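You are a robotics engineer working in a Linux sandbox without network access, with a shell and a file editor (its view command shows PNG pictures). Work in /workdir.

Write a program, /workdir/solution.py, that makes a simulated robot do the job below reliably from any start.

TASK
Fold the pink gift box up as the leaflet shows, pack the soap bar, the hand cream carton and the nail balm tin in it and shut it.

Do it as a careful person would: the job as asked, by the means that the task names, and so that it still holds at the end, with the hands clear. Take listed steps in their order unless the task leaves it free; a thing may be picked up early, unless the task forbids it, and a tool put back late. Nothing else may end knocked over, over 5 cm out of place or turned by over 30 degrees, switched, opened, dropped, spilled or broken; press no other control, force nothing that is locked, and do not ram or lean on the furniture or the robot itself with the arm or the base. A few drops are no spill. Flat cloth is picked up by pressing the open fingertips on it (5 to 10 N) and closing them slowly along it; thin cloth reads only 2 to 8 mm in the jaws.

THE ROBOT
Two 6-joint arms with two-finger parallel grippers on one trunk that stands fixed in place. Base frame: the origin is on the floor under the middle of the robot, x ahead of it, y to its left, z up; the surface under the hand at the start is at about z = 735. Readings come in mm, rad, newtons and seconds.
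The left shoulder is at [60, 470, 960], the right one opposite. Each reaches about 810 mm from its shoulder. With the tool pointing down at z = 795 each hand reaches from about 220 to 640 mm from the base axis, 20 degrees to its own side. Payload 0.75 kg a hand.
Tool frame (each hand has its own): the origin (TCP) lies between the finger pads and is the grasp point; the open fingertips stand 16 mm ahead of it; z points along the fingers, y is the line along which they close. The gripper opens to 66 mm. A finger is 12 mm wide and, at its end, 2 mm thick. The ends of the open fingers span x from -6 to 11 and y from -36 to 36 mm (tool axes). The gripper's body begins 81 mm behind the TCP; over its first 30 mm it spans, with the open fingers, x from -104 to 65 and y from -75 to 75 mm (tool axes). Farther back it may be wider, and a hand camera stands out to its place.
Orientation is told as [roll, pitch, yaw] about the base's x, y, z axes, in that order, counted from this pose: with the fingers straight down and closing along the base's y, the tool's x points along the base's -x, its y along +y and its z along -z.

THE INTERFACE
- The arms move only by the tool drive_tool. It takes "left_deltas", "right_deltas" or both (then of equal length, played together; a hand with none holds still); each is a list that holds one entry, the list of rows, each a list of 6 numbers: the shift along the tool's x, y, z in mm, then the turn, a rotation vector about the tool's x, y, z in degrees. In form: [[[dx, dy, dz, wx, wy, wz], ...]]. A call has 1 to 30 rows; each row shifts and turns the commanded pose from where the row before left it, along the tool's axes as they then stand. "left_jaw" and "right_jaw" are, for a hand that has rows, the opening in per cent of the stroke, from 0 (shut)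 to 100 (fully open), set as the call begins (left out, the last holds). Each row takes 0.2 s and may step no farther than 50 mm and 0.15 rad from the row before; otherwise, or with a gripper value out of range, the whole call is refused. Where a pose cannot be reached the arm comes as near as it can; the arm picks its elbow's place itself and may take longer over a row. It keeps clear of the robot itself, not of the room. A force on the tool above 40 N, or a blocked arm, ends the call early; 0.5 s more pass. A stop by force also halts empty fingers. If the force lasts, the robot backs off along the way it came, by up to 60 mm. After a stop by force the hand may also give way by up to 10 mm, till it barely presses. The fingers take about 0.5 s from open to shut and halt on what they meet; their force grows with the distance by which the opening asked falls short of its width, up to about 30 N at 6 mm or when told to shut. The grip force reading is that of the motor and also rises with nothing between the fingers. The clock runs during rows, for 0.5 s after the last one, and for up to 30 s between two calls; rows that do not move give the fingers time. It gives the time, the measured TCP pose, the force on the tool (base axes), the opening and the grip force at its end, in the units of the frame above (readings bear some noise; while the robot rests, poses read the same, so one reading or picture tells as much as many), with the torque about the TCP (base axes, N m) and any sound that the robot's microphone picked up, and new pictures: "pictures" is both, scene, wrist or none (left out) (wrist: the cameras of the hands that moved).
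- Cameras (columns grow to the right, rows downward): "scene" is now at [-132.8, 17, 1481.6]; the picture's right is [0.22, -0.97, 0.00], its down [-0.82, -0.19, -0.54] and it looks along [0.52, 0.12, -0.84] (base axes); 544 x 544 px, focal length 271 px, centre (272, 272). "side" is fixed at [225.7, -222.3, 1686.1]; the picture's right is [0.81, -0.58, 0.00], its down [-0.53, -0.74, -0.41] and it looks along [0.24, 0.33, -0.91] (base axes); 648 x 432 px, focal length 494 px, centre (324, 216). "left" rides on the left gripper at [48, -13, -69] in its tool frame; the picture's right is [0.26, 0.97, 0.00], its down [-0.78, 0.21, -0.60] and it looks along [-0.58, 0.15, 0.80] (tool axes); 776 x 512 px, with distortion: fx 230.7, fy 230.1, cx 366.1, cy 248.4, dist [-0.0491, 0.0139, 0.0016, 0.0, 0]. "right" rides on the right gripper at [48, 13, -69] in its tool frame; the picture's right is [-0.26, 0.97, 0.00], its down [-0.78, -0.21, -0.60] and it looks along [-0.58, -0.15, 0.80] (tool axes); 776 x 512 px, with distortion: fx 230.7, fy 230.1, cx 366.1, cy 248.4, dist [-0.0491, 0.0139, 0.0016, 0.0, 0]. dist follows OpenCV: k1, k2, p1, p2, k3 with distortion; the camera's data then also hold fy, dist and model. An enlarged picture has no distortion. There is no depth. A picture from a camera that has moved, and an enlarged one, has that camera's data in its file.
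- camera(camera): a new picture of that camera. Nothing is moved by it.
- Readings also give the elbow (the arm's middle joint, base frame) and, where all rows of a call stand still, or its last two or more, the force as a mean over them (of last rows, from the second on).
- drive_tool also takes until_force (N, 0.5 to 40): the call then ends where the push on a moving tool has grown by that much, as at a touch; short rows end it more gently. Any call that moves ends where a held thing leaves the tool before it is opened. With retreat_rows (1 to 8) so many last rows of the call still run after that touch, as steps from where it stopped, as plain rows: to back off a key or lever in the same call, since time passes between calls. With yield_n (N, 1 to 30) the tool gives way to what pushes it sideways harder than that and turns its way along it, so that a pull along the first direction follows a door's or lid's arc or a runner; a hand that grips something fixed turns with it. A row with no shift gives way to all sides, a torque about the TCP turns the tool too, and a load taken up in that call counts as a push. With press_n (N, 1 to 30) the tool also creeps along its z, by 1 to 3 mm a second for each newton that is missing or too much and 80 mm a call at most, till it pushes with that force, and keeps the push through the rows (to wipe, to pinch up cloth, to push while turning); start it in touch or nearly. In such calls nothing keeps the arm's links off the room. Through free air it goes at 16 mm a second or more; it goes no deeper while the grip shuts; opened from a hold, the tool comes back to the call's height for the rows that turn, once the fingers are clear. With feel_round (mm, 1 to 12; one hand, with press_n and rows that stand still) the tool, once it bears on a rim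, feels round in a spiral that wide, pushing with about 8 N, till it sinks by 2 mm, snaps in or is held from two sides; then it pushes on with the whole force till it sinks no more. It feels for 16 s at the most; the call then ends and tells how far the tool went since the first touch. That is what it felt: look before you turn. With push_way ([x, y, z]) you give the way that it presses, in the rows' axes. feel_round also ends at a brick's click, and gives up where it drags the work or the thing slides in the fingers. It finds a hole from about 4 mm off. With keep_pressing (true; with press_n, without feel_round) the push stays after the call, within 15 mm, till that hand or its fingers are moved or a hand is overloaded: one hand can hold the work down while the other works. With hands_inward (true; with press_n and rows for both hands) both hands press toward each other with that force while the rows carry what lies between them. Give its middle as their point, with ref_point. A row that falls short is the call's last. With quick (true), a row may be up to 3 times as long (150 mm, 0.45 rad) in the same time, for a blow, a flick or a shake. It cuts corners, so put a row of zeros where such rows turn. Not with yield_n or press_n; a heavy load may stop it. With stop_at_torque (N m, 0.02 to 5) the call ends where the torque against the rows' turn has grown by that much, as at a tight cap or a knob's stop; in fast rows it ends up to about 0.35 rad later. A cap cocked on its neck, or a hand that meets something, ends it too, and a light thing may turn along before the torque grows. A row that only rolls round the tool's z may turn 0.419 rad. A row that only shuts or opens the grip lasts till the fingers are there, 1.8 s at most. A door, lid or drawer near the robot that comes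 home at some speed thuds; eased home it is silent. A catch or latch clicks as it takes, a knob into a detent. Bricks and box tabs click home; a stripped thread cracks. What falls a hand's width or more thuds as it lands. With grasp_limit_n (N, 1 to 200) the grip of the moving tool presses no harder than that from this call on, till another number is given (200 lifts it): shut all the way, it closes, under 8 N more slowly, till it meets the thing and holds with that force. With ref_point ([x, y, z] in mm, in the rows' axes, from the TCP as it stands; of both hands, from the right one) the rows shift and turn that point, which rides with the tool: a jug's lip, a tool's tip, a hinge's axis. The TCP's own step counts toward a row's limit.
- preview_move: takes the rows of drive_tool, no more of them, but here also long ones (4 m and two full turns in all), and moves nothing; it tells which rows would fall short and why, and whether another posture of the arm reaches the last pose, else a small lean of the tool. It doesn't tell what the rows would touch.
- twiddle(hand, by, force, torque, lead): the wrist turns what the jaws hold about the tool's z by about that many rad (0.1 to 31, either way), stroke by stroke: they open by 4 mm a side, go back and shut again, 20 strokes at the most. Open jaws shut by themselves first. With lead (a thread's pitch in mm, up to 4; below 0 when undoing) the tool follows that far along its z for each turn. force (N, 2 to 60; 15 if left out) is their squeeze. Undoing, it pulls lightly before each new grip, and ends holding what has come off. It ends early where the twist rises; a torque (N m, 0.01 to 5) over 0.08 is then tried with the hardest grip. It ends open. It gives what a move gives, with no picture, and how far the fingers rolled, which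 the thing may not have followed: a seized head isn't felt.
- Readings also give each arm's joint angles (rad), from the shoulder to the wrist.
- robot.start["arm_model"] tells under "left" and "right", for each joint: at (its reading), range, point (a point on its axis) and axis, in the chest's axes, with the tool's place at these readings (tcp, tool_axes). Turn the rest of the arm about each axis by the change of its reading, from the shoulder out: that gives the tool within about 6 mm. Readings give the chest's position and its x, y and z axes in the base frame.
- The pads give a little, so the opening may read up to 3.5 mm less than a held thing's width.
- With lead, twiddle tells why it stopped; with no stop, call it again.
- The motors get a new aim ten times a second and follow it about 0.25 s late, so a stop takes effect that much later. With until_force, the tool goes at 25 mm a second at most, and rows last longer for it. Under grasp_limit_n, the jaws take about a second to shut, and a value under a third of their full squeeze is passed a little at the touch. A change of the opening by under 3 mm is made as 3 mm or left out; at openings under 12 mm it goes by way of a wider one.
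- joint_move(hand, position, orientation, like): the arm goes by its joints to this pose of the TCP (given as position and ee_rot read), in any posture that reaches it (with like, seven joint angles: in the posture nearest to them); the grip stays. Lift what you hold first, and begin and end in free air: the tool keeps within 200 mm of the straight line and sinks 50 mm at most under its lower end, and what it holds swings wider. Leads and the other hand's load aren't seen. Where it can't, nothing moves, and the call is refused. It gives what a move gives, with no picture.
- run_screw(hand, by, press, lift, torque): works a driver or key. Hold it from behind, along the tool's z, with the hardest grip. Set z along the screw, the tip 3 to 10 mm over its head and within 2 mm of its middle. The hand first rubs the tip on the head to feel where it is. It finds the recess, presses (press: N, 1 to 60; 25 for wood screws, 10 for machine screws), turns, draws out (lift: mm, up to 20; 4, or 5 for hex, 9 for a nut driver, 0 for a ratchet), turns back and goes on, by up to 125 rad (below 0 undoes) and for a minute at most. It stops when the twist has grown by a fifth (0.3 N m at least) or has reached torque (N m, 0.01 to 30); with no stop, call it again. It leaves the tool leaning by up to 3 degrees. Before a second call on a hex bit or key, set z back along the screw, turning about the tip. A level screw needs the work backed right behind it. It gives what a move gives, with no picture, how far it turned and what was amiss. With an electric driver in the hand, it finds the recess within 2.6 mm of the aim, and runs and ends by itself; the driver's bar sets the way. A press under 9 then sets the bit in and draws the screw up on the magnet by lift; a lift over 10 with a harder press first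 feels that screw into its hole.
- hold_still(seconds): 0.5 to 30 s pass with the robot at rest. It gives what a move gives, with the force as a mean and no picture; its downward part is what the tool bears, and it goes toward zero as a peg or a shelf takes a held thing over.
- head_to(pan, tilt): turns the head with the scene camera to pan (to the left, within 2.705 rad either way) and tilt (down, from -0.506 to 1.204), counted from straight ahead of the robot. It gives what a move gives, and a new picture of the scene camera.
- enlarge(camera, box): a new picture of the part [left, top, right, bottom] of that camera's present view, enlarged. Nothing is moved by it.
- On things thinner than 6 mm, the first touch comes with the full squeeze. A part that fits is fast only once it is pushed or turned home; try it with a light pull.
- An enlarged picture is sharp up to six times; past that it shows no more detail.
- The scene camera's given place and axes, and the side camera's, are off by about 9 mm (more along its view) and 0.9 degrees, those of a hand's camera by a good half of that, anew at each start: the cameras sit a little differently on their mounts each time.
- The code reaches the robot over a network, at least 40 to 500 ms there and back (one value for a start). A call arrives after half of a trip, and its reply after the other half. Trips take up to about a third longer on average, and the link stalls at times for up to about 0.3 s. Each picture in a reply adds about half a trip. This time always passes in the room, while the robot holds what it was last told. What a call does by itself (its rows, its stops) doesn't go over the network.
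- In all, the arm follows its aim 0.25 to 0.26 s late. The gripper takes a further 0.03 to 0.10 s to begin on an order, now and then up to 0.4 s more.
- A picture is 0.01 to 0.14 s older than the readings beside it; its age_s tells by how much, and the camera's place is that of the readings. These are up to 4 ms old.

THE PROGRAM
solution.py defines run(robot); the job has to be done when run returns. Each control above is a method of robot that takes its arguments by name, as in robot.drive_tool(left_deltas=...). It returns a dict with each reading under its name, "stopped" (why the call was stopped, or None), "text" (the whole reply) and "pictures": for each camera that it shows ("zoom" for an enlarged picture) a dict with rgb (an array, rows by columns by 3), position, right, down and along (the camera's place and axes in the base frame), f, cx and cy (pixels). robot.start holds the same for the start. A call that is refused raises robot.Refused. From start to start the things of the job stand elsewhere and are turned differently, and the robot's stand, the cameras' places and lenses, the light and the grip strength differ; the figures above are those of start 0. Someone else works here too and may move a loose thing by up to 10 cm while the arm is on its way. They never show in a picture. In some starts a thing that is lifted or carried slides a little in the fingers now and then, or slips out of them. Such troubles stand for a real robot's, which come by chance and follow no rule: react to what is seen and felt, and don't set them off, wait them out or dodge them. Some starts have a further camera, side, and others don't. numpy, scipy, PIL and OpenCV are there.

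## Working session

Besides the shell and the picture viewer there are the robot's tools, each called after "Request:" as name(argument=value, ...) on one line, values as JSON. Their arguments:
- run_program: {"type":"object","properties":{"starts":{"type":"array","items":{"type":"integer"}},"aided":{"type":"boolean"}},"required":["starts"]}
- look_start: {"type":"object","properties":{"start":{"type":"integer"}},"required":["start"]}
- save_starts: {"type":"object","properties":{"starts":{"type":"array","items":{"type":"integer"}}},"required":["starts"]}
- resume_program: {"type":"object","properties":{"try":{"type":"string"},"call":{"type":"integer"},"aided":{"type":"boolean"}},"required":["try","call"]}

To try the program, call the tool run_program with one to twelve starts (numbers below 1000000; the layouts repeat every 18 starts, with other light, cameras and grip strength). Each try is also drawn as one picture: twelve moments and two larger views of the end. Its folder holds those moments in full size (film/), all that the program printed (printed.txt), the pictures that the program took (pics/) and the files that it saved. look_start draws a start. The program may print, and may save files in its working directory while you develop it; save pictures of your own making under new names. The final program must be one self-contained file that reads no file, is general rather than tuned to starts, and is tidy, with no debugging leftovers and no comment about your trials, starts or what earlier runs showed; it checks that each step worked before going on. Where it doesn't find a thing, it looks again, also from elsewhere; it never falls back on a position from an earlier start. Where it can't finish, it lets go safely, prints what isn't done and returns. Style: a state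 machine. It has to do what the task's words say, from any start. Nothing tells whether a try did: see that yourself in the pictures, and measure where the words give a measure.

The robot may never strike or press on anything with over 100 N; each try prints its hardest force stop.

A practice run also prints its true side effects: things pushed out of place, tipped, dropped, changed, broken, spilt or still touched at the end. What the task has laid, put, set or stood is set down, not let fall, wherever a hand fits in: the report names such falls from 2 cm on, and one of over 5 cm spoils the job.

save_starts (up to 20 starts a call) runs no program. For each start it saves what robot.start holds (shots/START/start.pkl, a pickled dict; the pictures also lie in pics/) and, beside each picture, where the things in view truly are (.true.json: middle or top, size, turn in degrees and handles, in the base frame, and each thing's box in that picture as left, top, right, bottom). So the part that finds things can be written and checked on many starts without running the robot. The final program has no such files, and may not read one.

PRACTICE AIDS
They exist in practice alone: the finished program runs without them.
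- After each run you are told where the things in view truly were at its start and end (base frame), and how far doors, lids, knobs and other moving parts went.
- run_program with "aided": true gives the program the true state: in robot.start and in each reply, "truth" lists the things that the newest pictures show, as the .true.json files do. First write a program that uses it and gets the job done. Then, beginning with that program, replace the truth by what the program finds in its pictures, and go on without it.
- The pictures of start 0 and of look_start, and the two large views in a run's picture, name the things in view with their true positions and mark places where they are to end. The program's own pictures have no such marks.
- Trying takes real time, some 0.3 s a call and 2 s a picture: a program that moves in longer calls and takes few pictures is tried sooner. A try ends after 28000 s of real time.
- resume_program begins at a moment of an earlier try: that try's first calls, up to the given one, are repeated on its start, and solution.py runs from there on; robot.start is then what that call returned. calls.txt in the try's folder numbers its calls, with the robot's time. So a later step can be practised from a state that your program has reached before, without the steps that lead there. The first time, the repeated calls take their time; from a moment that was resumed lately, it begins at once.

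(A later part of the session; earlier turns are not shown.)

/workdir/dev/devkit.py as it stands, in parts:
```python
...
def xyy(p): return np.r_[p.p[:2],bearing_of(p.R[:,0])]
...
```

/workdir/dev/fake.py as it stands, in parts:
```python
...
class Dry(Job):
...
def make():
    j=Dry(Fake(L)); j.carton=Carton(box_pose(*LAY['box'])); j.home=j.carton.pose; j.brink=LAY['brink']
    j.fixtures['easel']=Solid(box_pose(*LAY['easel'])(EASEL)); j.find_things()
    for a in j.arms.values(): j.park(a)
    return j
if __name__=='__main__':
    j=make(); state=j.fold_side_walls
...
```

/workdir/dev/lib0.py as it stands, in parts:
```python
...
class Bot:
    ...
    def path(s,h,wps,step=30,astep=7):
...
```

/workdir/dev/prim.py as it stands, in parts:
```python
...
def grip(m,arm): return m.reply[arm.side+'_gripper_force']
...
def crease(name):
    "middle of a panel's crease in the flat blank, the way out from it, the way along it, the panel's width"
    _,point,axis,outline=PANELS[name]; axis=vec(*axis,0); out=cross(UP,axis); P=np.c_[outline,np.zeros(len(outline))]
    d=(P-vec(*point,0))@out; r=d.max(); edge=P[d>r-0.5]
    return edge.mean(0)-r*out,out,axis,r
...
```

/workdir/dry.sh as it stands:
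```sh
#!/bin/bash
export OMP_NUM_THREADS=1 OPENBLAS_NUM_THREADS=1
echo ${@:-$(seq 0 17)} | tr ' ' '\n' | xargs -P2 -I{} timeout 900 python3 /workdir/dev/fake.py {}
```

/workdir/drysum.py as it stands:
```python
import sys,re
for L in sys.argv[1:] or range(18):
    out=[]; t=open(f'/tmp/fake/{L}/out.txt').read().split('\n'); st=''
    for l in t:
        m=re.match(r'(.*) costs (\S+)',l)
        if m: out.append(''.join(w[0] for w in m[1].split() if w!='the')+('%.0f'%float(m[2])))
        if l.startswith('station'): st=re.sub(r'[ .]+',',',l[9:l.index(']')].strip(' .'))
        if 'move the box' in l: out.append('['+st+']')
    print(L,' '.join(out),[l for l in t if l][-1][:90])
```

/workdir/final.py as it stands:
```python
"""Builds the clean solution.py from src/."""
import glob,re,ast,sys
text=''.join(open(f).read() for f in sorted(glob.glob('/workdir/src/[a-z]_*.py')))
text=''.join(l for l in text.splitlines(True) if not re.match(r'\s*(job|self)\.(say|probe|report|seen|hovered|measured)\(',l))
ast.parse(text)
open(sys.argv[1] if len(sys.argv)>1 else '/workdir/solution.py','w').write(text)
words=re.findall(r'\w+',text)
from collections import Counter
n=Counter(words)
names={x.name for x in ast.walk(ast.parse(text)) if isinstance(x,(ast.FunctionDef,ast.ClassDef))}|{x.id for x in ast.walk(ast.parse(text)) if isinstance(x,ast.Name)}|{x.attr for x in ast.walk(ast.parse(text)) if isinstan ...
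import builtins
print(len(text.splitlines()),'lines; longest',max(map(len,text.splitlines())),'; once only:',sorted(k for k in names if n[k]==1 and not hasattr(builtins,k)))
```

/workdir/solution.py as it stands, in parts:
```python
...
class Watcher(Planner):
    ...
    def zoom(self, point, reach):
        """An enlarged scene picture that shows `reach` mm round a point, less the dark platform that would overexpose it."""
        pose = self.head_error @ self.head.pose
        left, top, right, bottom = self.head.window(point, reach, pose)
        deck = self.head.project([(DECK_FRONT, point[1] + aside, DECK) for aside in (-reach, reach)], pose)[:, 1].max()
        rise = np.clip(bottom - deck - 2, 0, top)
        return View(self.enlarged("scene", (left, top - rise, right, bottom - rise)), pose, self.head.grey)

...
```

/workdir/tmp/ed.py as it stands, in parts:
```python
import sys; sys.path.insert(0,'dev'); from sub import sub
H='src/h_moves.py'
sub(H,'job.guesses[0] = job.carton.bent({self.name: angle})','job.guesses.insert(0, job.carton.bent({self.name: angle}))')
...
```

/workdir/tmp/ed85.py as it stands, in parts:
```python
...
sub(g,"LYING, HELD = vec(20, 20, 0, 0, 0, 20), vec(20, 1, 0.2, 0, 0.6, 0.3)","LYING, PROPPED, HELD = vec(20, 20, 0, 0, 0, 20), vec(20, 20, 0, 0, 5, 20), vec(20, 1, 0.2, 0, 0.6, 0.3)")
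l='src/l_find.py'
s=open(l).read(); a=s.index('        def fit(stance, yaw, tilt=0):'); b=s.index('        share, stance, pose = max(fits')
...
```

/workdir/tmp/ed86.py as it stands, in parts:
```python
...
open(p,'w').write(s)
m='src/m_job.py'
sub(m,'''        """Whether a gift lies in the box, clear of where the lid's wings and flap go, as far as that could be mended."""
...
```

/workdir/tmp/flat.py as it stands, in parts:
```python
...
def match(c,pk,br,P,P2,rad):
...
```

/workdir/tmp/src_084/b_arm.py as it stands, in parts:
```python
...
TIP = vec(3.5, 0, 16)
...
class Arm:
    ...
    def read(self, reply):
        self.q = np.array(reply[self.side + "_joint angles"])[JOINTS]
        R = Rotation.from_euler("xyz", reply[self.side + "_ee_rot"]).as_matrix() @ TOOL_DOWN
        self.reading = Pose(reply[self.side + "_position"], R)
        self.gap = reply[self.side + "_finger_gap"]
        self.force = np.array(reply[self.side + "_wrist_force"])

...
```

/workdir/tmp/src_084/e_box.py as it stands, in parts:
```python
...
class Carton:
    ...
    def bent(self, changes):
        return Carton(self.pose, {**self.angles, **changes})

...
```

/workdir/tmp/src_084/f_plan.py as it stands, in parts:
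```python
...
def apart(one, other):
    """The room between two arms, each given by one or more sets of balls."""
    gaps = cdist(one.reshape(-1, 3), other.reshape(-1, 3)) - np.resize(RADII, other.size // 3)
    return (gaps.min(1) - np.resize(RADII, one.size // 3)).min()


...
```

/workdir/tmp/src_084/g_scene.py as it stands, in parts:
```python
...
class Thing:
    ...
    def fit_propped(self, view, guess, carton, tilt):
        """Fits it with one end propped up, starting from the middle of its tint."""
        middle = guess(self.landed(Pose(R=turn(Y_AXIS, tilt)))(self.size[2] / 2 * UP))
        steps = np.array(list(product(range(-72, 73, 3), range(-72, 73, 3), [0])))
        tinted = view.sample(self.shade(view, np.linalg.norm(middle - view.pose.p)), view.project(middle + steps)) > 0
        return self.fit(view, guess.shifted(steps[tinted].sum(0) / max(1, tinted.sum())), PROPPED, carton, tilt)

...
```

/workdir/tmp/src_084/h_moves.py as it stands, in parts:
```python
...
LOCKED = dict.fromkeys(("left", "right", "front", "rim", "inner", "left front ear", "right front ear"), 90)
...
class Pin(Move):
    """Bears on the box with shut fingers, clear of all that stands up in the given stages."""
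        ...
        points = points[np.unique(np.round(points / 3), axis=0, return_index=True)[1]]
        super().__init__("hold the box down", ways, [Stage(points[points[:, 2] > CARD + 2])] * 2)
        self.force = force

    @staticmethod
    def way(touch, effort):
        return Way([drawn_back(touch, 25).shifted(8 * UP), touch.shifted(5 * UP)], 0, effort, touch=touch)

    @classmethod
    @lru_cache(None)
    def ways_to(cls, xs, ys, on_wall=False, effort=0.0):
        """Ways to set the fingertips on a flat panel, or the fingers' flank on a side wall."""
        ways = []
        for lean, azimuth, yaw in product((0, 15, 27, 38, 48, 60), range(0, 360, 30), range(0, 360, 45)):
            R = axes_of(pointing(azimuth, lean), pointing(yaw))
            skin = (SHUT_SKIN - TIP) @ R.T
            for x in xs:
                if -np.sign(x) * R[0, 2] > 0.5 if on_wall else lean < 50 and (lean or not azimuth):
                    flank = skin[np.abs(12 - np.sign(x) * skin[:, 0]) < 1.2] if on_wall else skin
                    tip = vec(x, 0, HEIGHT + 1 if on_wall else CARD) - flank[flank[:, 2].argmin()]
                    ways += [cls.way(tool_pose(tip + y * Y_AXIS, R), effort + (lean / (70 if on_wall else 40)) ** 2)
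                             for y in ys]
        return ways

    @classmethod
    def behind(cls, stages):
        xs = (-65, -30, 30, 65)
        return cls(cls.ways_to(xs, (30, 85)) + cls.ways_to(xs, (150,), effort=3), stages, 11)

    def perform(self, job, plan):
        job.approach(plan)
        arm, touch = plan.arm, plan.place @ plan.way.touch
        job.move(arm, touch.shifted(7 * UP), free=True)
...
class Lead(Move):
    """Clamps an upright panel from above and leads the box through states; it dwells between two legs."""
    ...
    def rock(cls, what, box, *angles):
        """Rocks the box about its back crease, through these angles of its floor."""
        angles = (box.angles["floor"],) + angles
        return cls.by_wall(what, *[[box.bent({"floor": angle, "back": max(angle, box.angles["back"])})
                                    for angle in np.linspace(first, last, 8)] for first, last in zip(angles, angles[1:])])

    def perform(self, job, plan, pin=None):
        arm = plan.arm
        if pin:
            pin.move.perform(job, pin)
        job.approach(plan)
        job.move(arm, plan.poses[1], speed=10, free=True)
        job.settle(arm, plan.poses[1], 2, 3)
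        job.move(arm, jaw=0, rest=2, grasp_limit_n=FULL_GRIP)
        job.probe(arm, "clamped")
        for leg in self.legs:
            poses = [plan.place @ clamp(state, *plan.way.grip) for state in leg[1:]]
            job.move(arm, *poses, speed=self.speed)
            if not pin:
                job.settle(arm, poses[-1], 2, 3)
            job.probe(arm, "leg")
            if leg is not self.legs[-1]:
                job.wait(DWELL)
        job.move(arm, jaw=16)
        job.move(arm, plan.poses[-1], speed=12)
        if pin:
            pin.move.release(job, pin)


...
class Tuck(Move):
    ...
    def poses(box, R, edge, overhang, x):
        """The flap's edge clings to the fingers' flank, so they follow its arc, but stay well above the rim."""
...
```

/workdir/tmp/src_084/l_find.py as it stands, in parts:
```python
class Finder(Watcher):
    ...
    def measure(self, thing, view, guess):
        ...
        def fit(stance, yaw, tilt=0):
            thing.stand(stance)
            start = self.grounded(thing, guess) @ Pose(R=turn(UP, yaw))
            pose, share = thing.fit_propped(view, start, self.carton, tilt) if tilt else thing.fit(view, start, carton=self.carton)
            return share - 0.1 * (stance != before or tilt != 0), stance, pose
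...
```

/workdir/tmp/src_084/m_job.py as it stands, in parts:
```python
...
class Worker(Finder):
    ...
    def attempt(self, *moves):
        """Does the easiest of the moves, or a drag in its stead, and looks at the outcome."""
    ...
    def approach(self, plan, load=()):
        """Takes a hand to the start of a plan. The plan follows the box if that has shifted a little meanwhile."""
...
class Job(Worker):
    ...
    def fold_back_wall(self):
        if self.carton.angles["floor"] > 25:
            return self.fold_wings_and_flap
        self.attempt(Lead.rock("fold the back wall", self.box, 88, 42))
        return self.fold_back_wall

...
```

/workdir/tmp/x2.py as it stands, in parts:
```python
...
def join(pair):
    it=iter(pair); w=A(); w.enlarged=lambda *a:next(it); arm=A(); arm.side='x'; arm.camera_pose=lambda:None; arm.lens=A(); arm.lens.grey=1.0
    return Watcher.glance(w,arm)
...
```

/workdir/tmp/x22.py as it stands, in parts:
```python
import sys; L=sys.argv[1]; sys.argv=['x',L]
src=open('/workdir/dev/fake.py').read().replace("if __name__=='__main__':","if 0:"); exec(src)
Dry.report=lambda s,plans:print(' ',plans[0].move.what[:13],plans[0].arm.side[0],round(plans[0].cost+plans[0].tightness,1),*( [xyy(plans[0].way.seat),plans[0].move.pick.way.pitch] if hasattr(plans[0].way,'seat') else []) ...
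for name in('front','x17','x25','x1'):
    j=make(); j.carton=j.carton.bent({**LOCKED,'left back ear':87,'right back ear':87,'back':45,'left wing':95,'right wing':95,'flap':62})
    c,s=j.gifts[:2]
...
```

View /workdir/tmp/a.png

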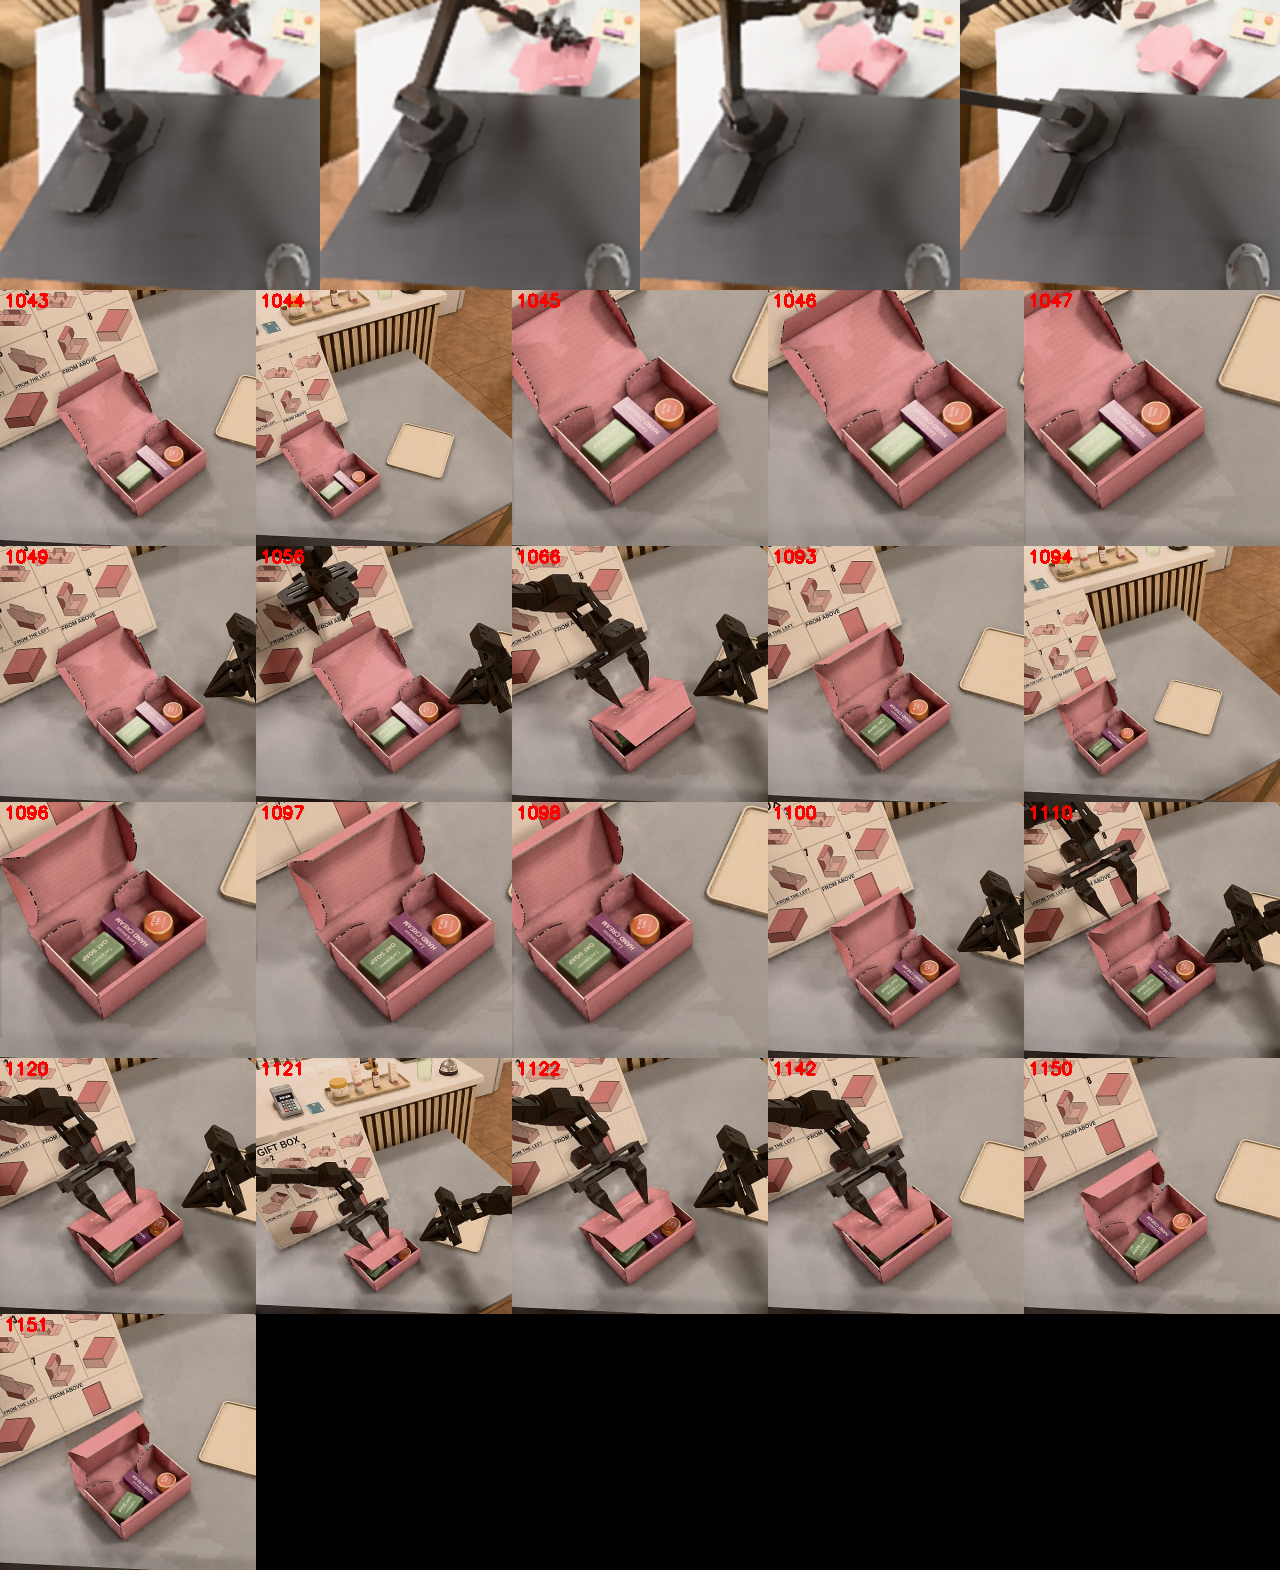

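```bash
cd /workdir; cat > tmp/ed87.py <<'EOF'
import sys; sys.path.insert(0,'dev'); from sub import sub
sub('src/h_moves.py','''    def perform(self, job, plan, pin=None):
        arm = plan.arm
        if pin:
            pin.move.perform(job, pin)
        job.approach(plan)
        job.move(arm, plan.poses[1], speed=10, free=True)
''','''    @classmethod
    def crease_back(cls, box, pinned):
        """Bends the back crease. A stiff one twists the wall in the jaws instead, unless the other hand holds the lid down."""
        move = cls.rock("fold the back wall", box, 88, 42)
        if pinned:
            xs = (-65, -30, 0, 30, 65)
            spots = Pin.ways_to(xs, (130, 155)) + Pin.ways_to(xs, (185,), effort=2)
            move.helpers = [(Pin(spots, move.stages, 12), slice(None))]
        return move

    def perform(self, job, plan, pin=None):
        arm = plan.arm
        if pin:
            pin.move.perform(job, pin)
        job.approach(plan)
        job.move(arm, plan.poses[1], speed=10, free=True)
''')
sub('src/m_job.py','''        self.attempt(Lead.rock("fold the back wall", self.box, 88, 42))
''','''        stiff = self.tries["fold the back wall"] > 1 and self.carton.angles["back"] < 30
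        self.attempt(Lead.crease_back(self.box, stiff))
''')
sub('src/l_find.py','''thing.fit_propped(view, start, self.carton, tilt) if tilt else thing.fit(view, start, carton=self.carton)''','''thing.fit_propped(view, start, self.carton, tilt) if tilt \\
                else thing.fit(view, start, carton=self.carton)''')
EOF
python3 tmp/ed87.py; cat > tmp/x24.py <<'EOF'
import sys; L=sys.argv[1]; sys.argv=['x',L]
src=open('/workdir/dev/fake.py').read().replace("if __name__=='__main__':","if 0:"); exec(src)
out=[]
Dry.report=lambda s,plans:out.append(' '.join(map(str,[plans[0].move.what[:13],xyy(s.carton.pose).round(),plans[0].arm.side[0],plans[0].way.grip[0],[float(round(p.cost+p.tightness,1)) for p in plans],*([plans[1].way.touch(TIP).round(),round(apart(plans[0].bulk,plans[1].bulk))] if len(plans)>1 else [])])))
j=make(); j.carton=j.carton.bent({**LOCKED,'left back ear':87,'right back ear':87}); j.tries['fold the back wall']=2
st=j.fold_back_wall
try:
    for _ in range(5):
        st=st()
        if st!=j.fold_back_wall: break
except Trouble as e: out.append(f'TROUBLE {e}')
print(L,'; '.join(out),st.__name__)
EOF
export OMP_NUM_THREADS=1 OPENBLAS_NUM_THREADS=1; time (echo 7 0 2 8 11 14 15 16 | tr ' ' '\n' | xargs -P2 -I{} timeout 50 python3 tmp/x24.py {})
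```

```text
7 move the box [330. 217. -31.] l right [0.7]; fold the back [ 315.  332. -156.] l left [3.2, 2.4] [ 68. 151.   3.] 33 fold_wings_and_flap
0 move the box [323.  90. -52.] l left [0.3]; fold the back [ 339.  300. -172.] l left [3.6, 1.4] [ 65. 151.   4.] 24 fold_wings_and_flap
8 move the box [327. 227. -55.] l left [0.4]; fold the back [ 315.  396. -156.] l left [2.2, 10.2] [ 61. 187.   4.] 79 fold_wings_and_flap
2 move the box [312.  27. -80.] l left [0.0]; fold the back [ 315.  268. -172.] l left [4.1, 2.6] [ 65. 151.   4.] 24 fold_wings_and_flap
11 move the box [337. 142. -26.] l left [0.5]; fold the back [ 315.  332. -156.] l left [3.2, 2.4] [ 68. 151.   3.] 33 fold_wings_and_flap
14 move the box [ 280.   -9. -104.] l left [0.0]; fold the back [ 315.  268. -172.] l left [4.1, 2.6] [ 65. 151.   4.] 24 fold_wings_and_flap
15 move the box [360. 236. -55.] l left [0.1]; fold the back [ 315.  332. -156.] l left [3.3, 2.4] [ 68. 151.   3.] 33 fold_wings_and_flap
16 move the box [316. 255. -66.] l left [0.3]; fold the back [ 315.  332. -156.] l left [3.2, 2.4] [ 68. 151.   3.] 33 fold_wings_and_flap
real	1m45.524s
user	3m7.643s
sys	0m13.595s
```

```bash
cd /workdir; sed -e 's/for _ in range(5):/for _ in range(40):/; s/if st!=j.fold_back_wall: break/if not st: break/; s/,st.__name__)/,st)/' -e "s/^Dry.report=.*/Dry.report=lambda s,plans:out.append(plans[0].move.what[:16]+(str(xyy(s.carton.pose).round()) if plans[0].move.what[:4] in ('move','shut') else ''))/" tmp/x24.py > tmp/x25.py; export OMP_NUM_THREADS=1 OPENBLAS_NUM_THREADS=1; echo 7 2 | tr ' ' '\n' | xargs -P2 -I{} timeout 70 python3 tmp/x25.py {}; timeout 60 ./dry.sh 9 10; python3 drysum.py | sed -n '10,11p' | sed 's/^\([0-9]*\) .*rfwi/\1 /'; python3 final.py; python3 -c "import solution; print('ok')"; diff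 tmp/solution_084.py solution.py; cp solution.py tmp/solution_085.py
```

```text
7 move the box[330. 217. -31.]; fold the back wa; fold the right w; fold the right w; fold the left wi; fold the left wi; fold the flap; fold the flap; set the box upri; pack the hand cr; pack the soap ba; move the box[ 315.  332. -156.]; pack the nail ba; move the box[315. 108. -76.]; shut the lid[363. 172. -44.] None
2 move the box[312.  27. -80.]; fold the back wa; fold the left wi; fold the left wi; move the box[ 315.  268. -172.]; fold the right w; fold the right w; fold the flap; fold the flap; move the box[267. 108. -60.]; set the box upri; pack the hand cr; pack the soap ba; pack the nail ba; move the box[315.  12. -76.]; shut the lid[339.  76. -60.] None
9 1 fbw2 flw4 flwinf [339,76,-44] flw0 frw7 [291,108,-44] frw2 frw4 ff2 ff3 sbu17 [363,76,-60] sbu0 phcc3 psb4 pnbtinf [339,-20,-44] pnbt0 sl6 DONE 468 1176.2 15.9
10 2 fbw3 flwinf [363,-20,-28] flw0 flw2 frwinf [363,-20,4] frw1 frw3 ff1 ff3 sbu3 phcc0 psb1 pnbt0 slinf [363,-20,-28] sl5 DONE 447 1132.4 16.2
2517 lines; longest 133 ; once only: ['__call__', '__matmul__', 'run']
ok
1401a1402,1411
>     @classmethod
>     def crease_back(cls, box, pinned):
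>         """Bends the back crease. A stiff one twists the wall in the jaws instead, unless the other hand holds the lid down."""
>         move = cls.rock("fold the back wall", box, 88, 42)
>         if pinned:
>             xs = (-65, -30, 0, 30, 65)
>             spots = Pin.ways_to(xs, (130, 155)) + Pin.ways_to(xs, (185,), effort=2)
>             move.helpers = [(Pin(spots, move.stages, 12), slice(None))]
>         return move
> 
2165c2175,2176
<             pose, share = thing.fit_propped(view, start, self.carton, tilt) if tilt else thing.fit(view, start, carton=self.carton)
---
>             pose, share = thing.fit_propped(view, start, self.carton, tilt) if tilt \
>                 else thing.fit(view, start, carton=self.carton)
2409c2420,2421
<         self.attempt(Lead.rock("fold the back wall", self.box, 88, 42))
---
>         stiff = self.tries["fold the back wall"] > 1 and self.carton.angles["back"] < 30
>         self.attempt(Lead.crease_back(self.box, stiff))
```

Request:
run_program(starts=[133,134,135])

```text
start 133: the program ran to its end; ended at 2132 s after 946 calls; force stops 0; side effects: none; picture: runs/085_start133/film.png
truly, at the start (base frame, mm): pink gift box middle [329.0, 217.0, 736.0], turned -31.0 degrees; soap bar middle [606.0, 38.0, 749.0], turned 174.0 degrees; pink gift box inside top [330.0, 218.0, 737.0], turned -31.0 degrees; hand cream carton middle [510.0, 13.0, 749.0], turned -104.0 degrees; nail balm tin middle [587.0, -50.0, 748.0], turned 168.0 degrees; pink gift box back wall middle [373.0, 291.0, 736.0], turned to -0.0 degrees (shut 90.0, open 0.0); pink gift box left back ear middle [276.0, 347.0, 736.0], turned to 0.0 degrees (shut 90.0, open 0.0); pink gift box lid middle [415.0, 362.0, 736.0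], turned to -0.0 degrees (shut 90.0, open 0.0); pink gift box left side middle [233.0, 275.0, 736.0], turned to -0.0 degrees (shut 90.0, open 0.0); pink gift box right back ear middle [469.0, 234.0, 736.0], turned to 0.0 degrees (shut 90.0, open 0.0); pink gift box right side middle [426.0, 160.0, 736.0], turned to -0.0 degrees (shut 90.0, open 0.0); pink gift box inner wall middle [257.0, 95.0, 736.0], turned to -0.0 degrees (shut 90.0, open 0.0); pink gift box left lid wing middle [329.0, 416.0, 736.0], turned to 0.0 degrees (shut 90.0, open 0.0); pink gift box front wall middle [285.0, 144.0, 736.0], turned to -0.0 degrees (shut 90.0, open 0.0); pink gift box right lid wing middle [504.0, 313.0, 736.0], turned to 0.0 degrees (shut 90.0, open 0.0); pink gift box right front ear middle [381.0, 86.0, 736.0], turned to -0.0 degrees (shut 90.0, open 0.0)
truly, at the end (base frame, mm): pink gift box middle [348.0, 163.0, 736.0], turned -46.0 degrees; soap bar middle [325.0, 189.0, 747.0], turned -47.0 degrees; pink gift box inside top [349.0, 163.0, 737.0], turned -46.0 degrees; hand cream carton middle [359.0, 158.0, 747.0], turned -139.0 degrees; nail balm tin middle [391.0, 127.0, 746.0], turned -104.0 degrees; pink gift box left back ear middle [350.0, 244.0, 762.0], turned to 89.5 degrees (shut 90.0, open 0.0); pink gift box left lid wing middle [294.0, 223.0, 769.0], turned to 94.8 degrees (shut 90.0, open 0.0); pink gift box left side middle [289.0, 225.0, 762.0], turned to 90.2 degrees (shut 90.0, open 0.0); pink gift box back wall middle [392.0, 204.0, 762.0], turned to 87.7 degrees (shut 90.0, open 0.0); pink gift box lid middle [352.0, 166.0, 788.0], turned to 92.4 degrees (shut 90.0, open 0.0); pink gift box left front ear middle [267.0, 164.0, 762.0], turned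 to 89.6 degrees (shut 90.0, open 0.0); pink gift box wall top middle [306.0, 123.0, 788.0], turned to 88.2 degrees (shut 90.0, open 0.0); pink gift box right back ear middle [430.0, 160.0, 762.0], turned to 89.5 degrees (shut 90.0, open 0.0); pink gift box lid flap middle [311.0, 127.0, 766.0], turned to 87.4 degrees (shut 90.0, open 0.0); pink gift box inner wall middle [308.0, 125.0, 763.0], turned to 91.0 degrees (shut 90.0, open 0.0); pink gift box front wall middle [305.0, 121.0, 762.0], turned to 89.5 degrees (shut 90.0, open 0.0)
truly, parts that move: pink gift box back wall turns from 90 (shut) to 0 (open) degrees: -0 at the start, -1.4 to 90.5 on the way, 87.7 at the end; pink gift box left back ear turns from 90 (shut) to 0 (open) degrees: 0 at the start, -29.7 to 147.6 on the way, 89.5 at the end; pink gift box lid turns from 90 (shut) to 0 (open) degrees: -0 at the start, -0.2 to 92.7 on the way, 92.4 at the end; pink gift box left side turns from 90 (shut) to 0 (open) degrees: -0 at the start, -0 to 150.5 on the way, 90.2 at the end; pink gift box right back ear turns from 90 (shut) to 0 (open) degrees: 0 at the start, -11.3 to 147.6 on the way, 89.5 at the end; pink gift box right side turns from 90 (shut) to 0 (open) degrees: -0 at the start, -0 to 146.2 on the way, 90 at the end; pink gift box inner wall turns from 90 (shut) to 0 (open) degrees: -0 at the start, -0 to 97 on the way, 91 at the end; pink gift box left lid wing turns from 90 (shut) to 0 (open) degrees: 0 at the start, 0 to 159 on the way, 94.8 at the end
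The box is folded, packed and shut.

start 134: the program ran to its end; ended at 2139 s after 1024 calls; force stops 0; side effects: none; picture: runs/085_start134/film.png
truly, at the start (base frame, mm): pink gift box middle [326.0, 227.0, 736.0], turned -55.0 degrees; soap bar middle [534.0, 81.0, 750.0], turned -170.0 degrees; pink gift box inside top [327.0, 228.0, 737.0], turned -55.0 degrees; hand cream carton middle [449.0, 29.0, 750.0], turned -88.0 degrees; nail balm tin middle [540.0, -9.0, 749.0], turned -176.0 degrees; gift box leaflet middle [583.0, 523.0, 868.0], turned -39.0 degrees; pink gift box left lid wing middle [409.0, 408.0, 736.0], turned to 0.0 degrees (shut 90.0, open 0.0); pink gift box lid middle [464.0, 323.0, 736.0], turned to 0.0 degrees (shut 90.0, open 0.0); pink gift box lid flap middle [528.0, 367.0, 736.0], turned to -0.0 degrees (shut 90.0, open 0.0); pink gift box left back ear middle [333.0, 368.0, 736.0], turned to 0.0 degrees (shut 90.0, open 0.0); pink gift box back wall middle [397.0, 276.0, 736.0], turned to 0.0 degrees (shut 90.0, open 0.0); pink gift box right front ear middle [319.0, 86.0, 736.0], turned to 0.0 degrees (shut 90.0, open 0.0); gift goods tray middle [501.0, 33.0, 740.0], turned -176.0 degrees; pink gift box right lid wing middle [525.0, 241.0, 736.0], turned to -0.0 degrees (shut 90.0, open 0.0); pink gift box right side middle [390.0, 135.0, 736.0], turned to -0.1 degrees (shut 90.0, open 0.0); pink gift box left side middle [263.0, 320.0, 736.0], turned to 0.0 degrees (shut 90.0, open 0.0)
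truly, at the end (base frame, mm): pink gift box middle [339.0, 203.0, 736.0], turned -44.0 degrees; soap bar middle [312.0, 235.0, 747.0], turned -43.0 degrees; pink gift box inside top [340.0, 204.0, 737.0], turned -44.0 degrees; hand cream carton middle [346.0, 200.0, 747.0], turned -134.0 degrees; nail balm tin middle [377.0, 169.0, 746.0], turned -10.0 degrees; pink gift box left back ear middle [338.0, 285.0, 762.0], turned to 89.5 degrees (shut 90.0, open 0.0); pink gift box left lid wing middle [283.0, 261.0, 769.0], turned to 94.7 degrees (shut 90.0, open 0.0); pink gift box left side middle [278.0, 263.0, 762.0], turned to 89.4 degrees (shut 90.0, open 0.0); pink gift box back wall middle [382.0, 246.0, 762.0], turned to 87.7 degrees (shut 90.0, open 0.0); pink gift box lid middle [343.0, 207.0, 788.0], turned to 92.4 degrees (shut 90.0, open 0.0); pink gift box left front ear middle [259.0, 202.0, 762.0], turned to 89.6 degrees (shut 90.0, open 0.0); gift box leaflet middle [587.0, 527.0, 868.0], turned -38.0 degrees; pink gift box wall top middle [299.0, 162.0, 788.0], turned to 89.1 degrees (shut 90.0, open 0.0); pink gift box right back ear middle [421.0, 204.0, 761.0], turned to 89.5 degrees (shut 90.0, open 0.0); pink gift box lid flap middle [304.0, 166.0, 766.0], turned to 87.4 degrees (shut 90.0, open 0.0); pink gift box inner wall middle [301.0, 164.0, 762.0], turned to 90.1 degrees (shut 90.0, open 0.0)
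truly, parts that move: pink gift box left lid wing turns from 90 (shut) to 0 (open) degrees: 0 at the start, 0 to 159.2 on the way, 94.7 at the end; pink gift box lid turns from 90 (shut) to 0 (open) degrees: 0 at the start, -0.4 to 92.9 on the way, 92.4 at the end; pink gift box lid flap turns from 90 (shut) to 0 (open) degrees: -0 at the start, -0 to 128.7 on the way, 87.4 at the end; pink gift box left back ear turns from 90 (shut) to 0 (open) degrees: 0 at the start, -19.6 to 147.7 on the way, 89.5 at the end; pink gift box back wall turns from 90 (shut) to 0 (open) degrees: 0 at the start, -1.3 to 90.5 on the way, 87.7 at the end; pink gift box right front ear turns from 90 (shut) to 0 (open) degrees: 0 at the start, -16.2 to 148.2 on the way, 89.6 at the end; pink gift box right lid wing turns from 90 (shut) to 0 (open) degrees: -0 at the start, -0 to 157.1 on the way, 93.4 at the end; pink gift box right side turns from 90 (shut) to 0 (open) degrees: -0.1 at the start, -0.1 to 148 on the way, 90.5 at the end
The box is folded, packed and shut.

start 135: the program ran to its end; ended at 1927 s after 959 calls; force stops 0; side effects: none; picture: runs/085_start135/film.png
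truly, at the start (base frame, mm): pink gift box middle [354.0, 65.0, 736.0], turned -58.0 degrees; soap bar middle [428.0, -264.0, 749.0], turned -79.0 degrees; pink gift box inside top [355.0, 66.0, 737.0], turned -58.0 degrees; hand cream carton middle [480.0, -347.0, 749.0], turned 3.0 degrees; nail balm tin middle [518.0, -256.0, 748.0], turned -85.0 degrees; pink gift box front wall middle [281.0, 19.0, 736.0], turned to -0.0 degrees (shut 90.0, open 0.0); pink gift box right side middle [414.0, -30.0, 736.0], turned to -0.0 degrees (shut 90.0, open 0.0); pink gift box right front ear middle [340.0, -76.0, 736.0], turned to -0.0 degrees (shut 90.0, open 0.0); pink gift box wall top middle [257.0, 4.0, 736.0], turned to -0.0 degrees (shut 90.0, open 0.0); pink gift box inner wall middle [234.0, -10.0, 736.0], turned to -0.0 degrees (shut 90.0, open 0.0); pink gift box back wall middle [427.0, 110.0, 736.0], turned to -0.0 degrees (shut 90.0, open 0.0); pink gift box right back ear middle [485.0, 15.0, 736.0], turned to 0.0 degrees (shut 90.0, open 0.0); pink gift box left side middle [295.0, 160.0, 736.0], turned to -0.0 degrees (shut 90.0, open 0.0); pink gift box left front ear middle [221.0, 114.0, 736.0], turned to -0.0 degrees (shut 90.0, open 0.0); pink gift box left back ear middle [367.0, 205.0, 736.0], turned to 0.0 degrees (shut 90.0, open 0.0); pink gift box lid middle [496.0, 154.0, 736.0], turned to -0.0 degrees (shut 90.0, open 0.0)
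truly, at the end (base frame, mm): pink gift box middle [366.0, 57.0, 736.0], turned -42.0 degrees; soap bar middle [335.0, 86.0, 747.0], turned -42.0 degrees; pink gift box inside top [367.0, 58.0, 737.0], turned -42.0 degrees; hand cream carton middle [372.0, 54.0, 747.0], turned 48.0 degrees; nail balm tin middle [404.0, 24.0, 746.0], turned -81.0 degrees; gift goods tray middle [476.0, -296.0, 739.0], turned -85.0 degrees; pink gift box left back ear middle [362.0, 138.0, 761.0], turned to 89.5 degrees (shut 90.0, open 0.0); pink gift box left lid wing middle [309.0, 113.0, 769.0], turned to 96.4 degrees (shut 90.0, open 0.0); pink gift box left side middle [303.0, 115.0, 762.0], turned to 90.7 degrees (shut 90.0, open 0.0); pink gift box back wall middle [407.0, 102.0, 762.0], turned to 87.7 degrees (shut 90.0, open 0.0); pink gift box lid middle [370.0, 61.0, 788.0], turned to 92.1 degrees (shut 90.0, open 0.0); pink gift box left front ear middle [286.0, 53.0, 761.0], turned to 89.6 degrees (shut 90.0, open 0.0); pink gift box right back ear middle [448.0, 60.0, 762.0], turned to 89.5 degrees (shut 90.0, open 0.0)
truly, parts that move: pink gift box front wall turns from 90 (shut) to 0 (open) degrees: -0 at the start, -1.6 to 89.6 on the way, 89.5 at the end; pink gift box right side turns from 90 (shut) to 0 (open) degrees: -0 at the start, -0 to 148.8 on the way, 89.8 at the end; pink gift box right front ear turns from 90 (shut) to 0 (open) degrees: -0 at the start, -18.3 to 147.5 on the way, 89.6 at the end; pink gift box wall top turns from 90 (shut) to 0 (open) degrees: -0 at the start, -0.2 to 99.7 on the way, 88 at the end; pink gift box inner wall turns from 90 (shut) to 0 (open) degrees: -0 at the start, -0 to 97.3 on the way, 91.2 at the end; pink gift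 box back wall turns from 90 (shut) to 0 (open) degrees: -0 at the start, -1.9 to 90.5 on the way, 87.7 at the end; pink gift box right back ear turns from 90 (shut) to 0 (open) degrees: 0 at the start, -18.7 to 148.4 on the way, 89.5 at the end; pink gift box left side turns from 90 (shut) to 0 (open) degrees: -0 at the start, -0 to 149.9 on the way, 90.7 at the end
The box is folded, packed and shut.
```

```bash
cd /workdir; python3 - <<'EOF'
import cv2,glob,numpy as np,re
def pics(d): return sorted(glob.glob(f'runs/{d}/pics/*zoom.png'),key=lambda f:int(re.match(r'\d+',f.split('/')[-1])[0]))
ims=[]
for d in [f'084_start{n}' for n in range(126,133)]+[f'085_start{n}' for n in (133,134,135)]:
    im=cv2.imread(pics(d)[-1]); im=cv2.resize(im[184:,90:450],(256,256),interpolation=cv2.INTER_AREA); cv2.putText(im,d,(4,16),0,0.55,(0,0,255),2); ims.append(im)
top=np.vstack([np.hstack(ims[i:i+5]) for i in (0,5)])
fs=[f for f in pics('085_start133') if 500<=int(re.match(r'\d+',f.split('/')[-1])[0])<=720][:32]; ims=[]
for f in fs:
    im=cv2.resize(cv2.imread(f),(160,160),interpolation=cv2.INTER_AREA); cv2.putText(im,f.split('/')[-1][:3],(4,16),0,0.5,(0,0,255),2); ims.append(im)
ims+=[ims[0]*0]*(-len(ims)%8)
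cv2.imwrite('tmp/a.png',np.vstack([top]+[np.hstack(ims[i:i+8]) for i in range(0,len(ims),8)]))
EOF
cmp solution.py runs/085_start135/solution.py && echo same; grep -n "print(\|open(\|truth\|pickle\|imwrite\|probe\|\.say(" solution.py; sed -n 1,22p solution.py
```

```text
same
2274:        if self.is_open():
2277:    def is_open(self):
2485:        if self.is_open():
2515:        print(f"Not done: {', '.join(left)} ({trouble or 'a step kept failing'}).")
2517:        print("The box is folded, packed and shut.")
import re
from collections import Counter
from contextlib import suppress
from functools import cached_property, lru_cache
from itertools import islice, product

import cv2
import numpy as np
from scipy.ndimage import gaussian_filter1d, map_coordinates
from scipy.optimize import least_squares
from scipy.spatial import ConvexHull
from scipy.spatial.distance import cdist
from scipy.spatial.transform import Rotation

TABLE = 735.0
SIDES = ("left", "right")
UP = np.array([0.0, 0.0, 1.0])
TOOL_DOWN = np.diag([-1.0, 1.0, -1.0])


class Trouble(Exception):
    """A step could not be done."""
```

View /workdir/tmp/a.png

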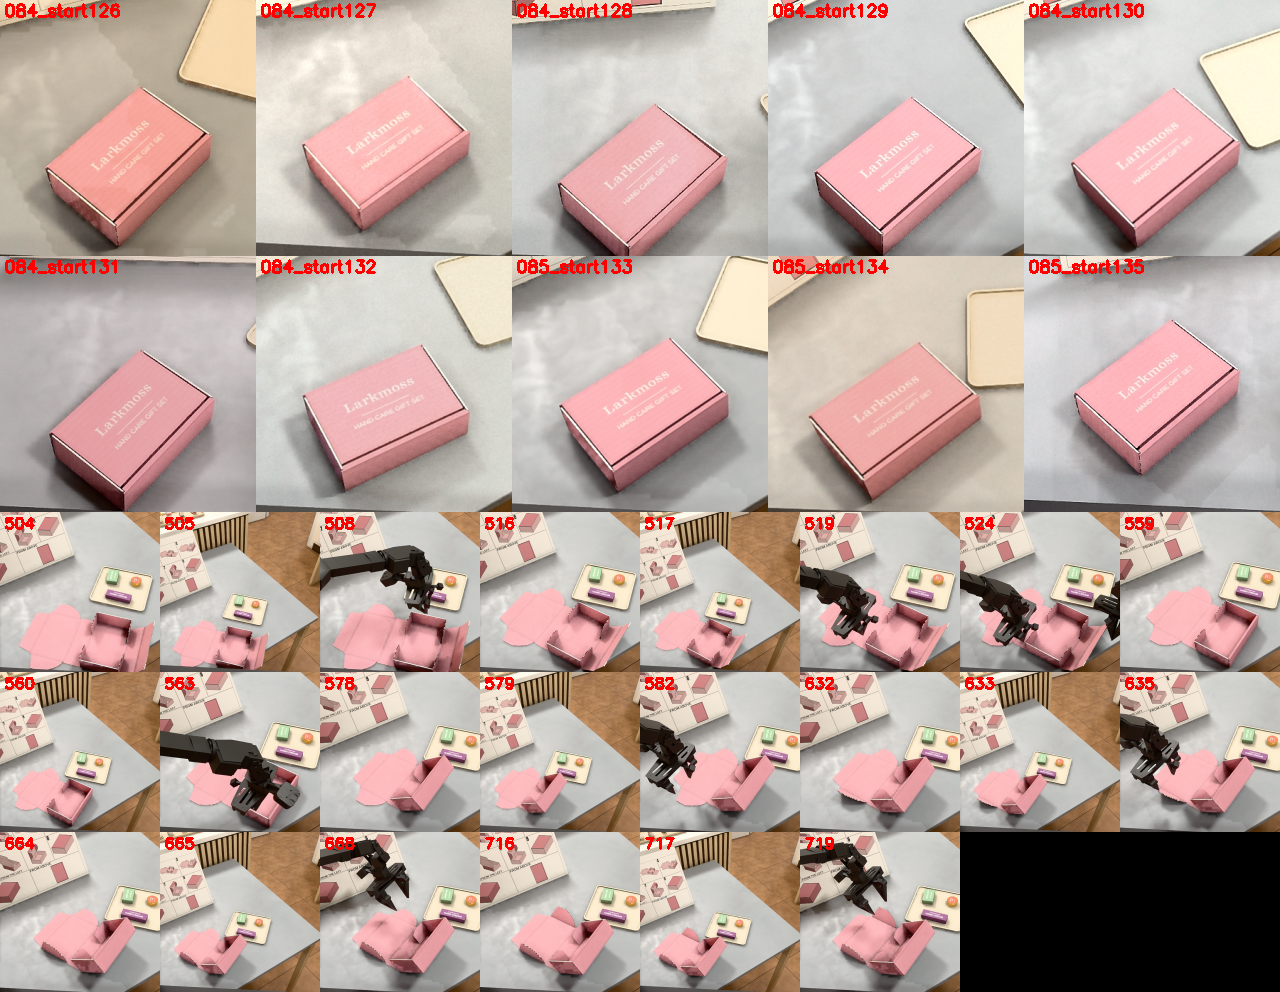

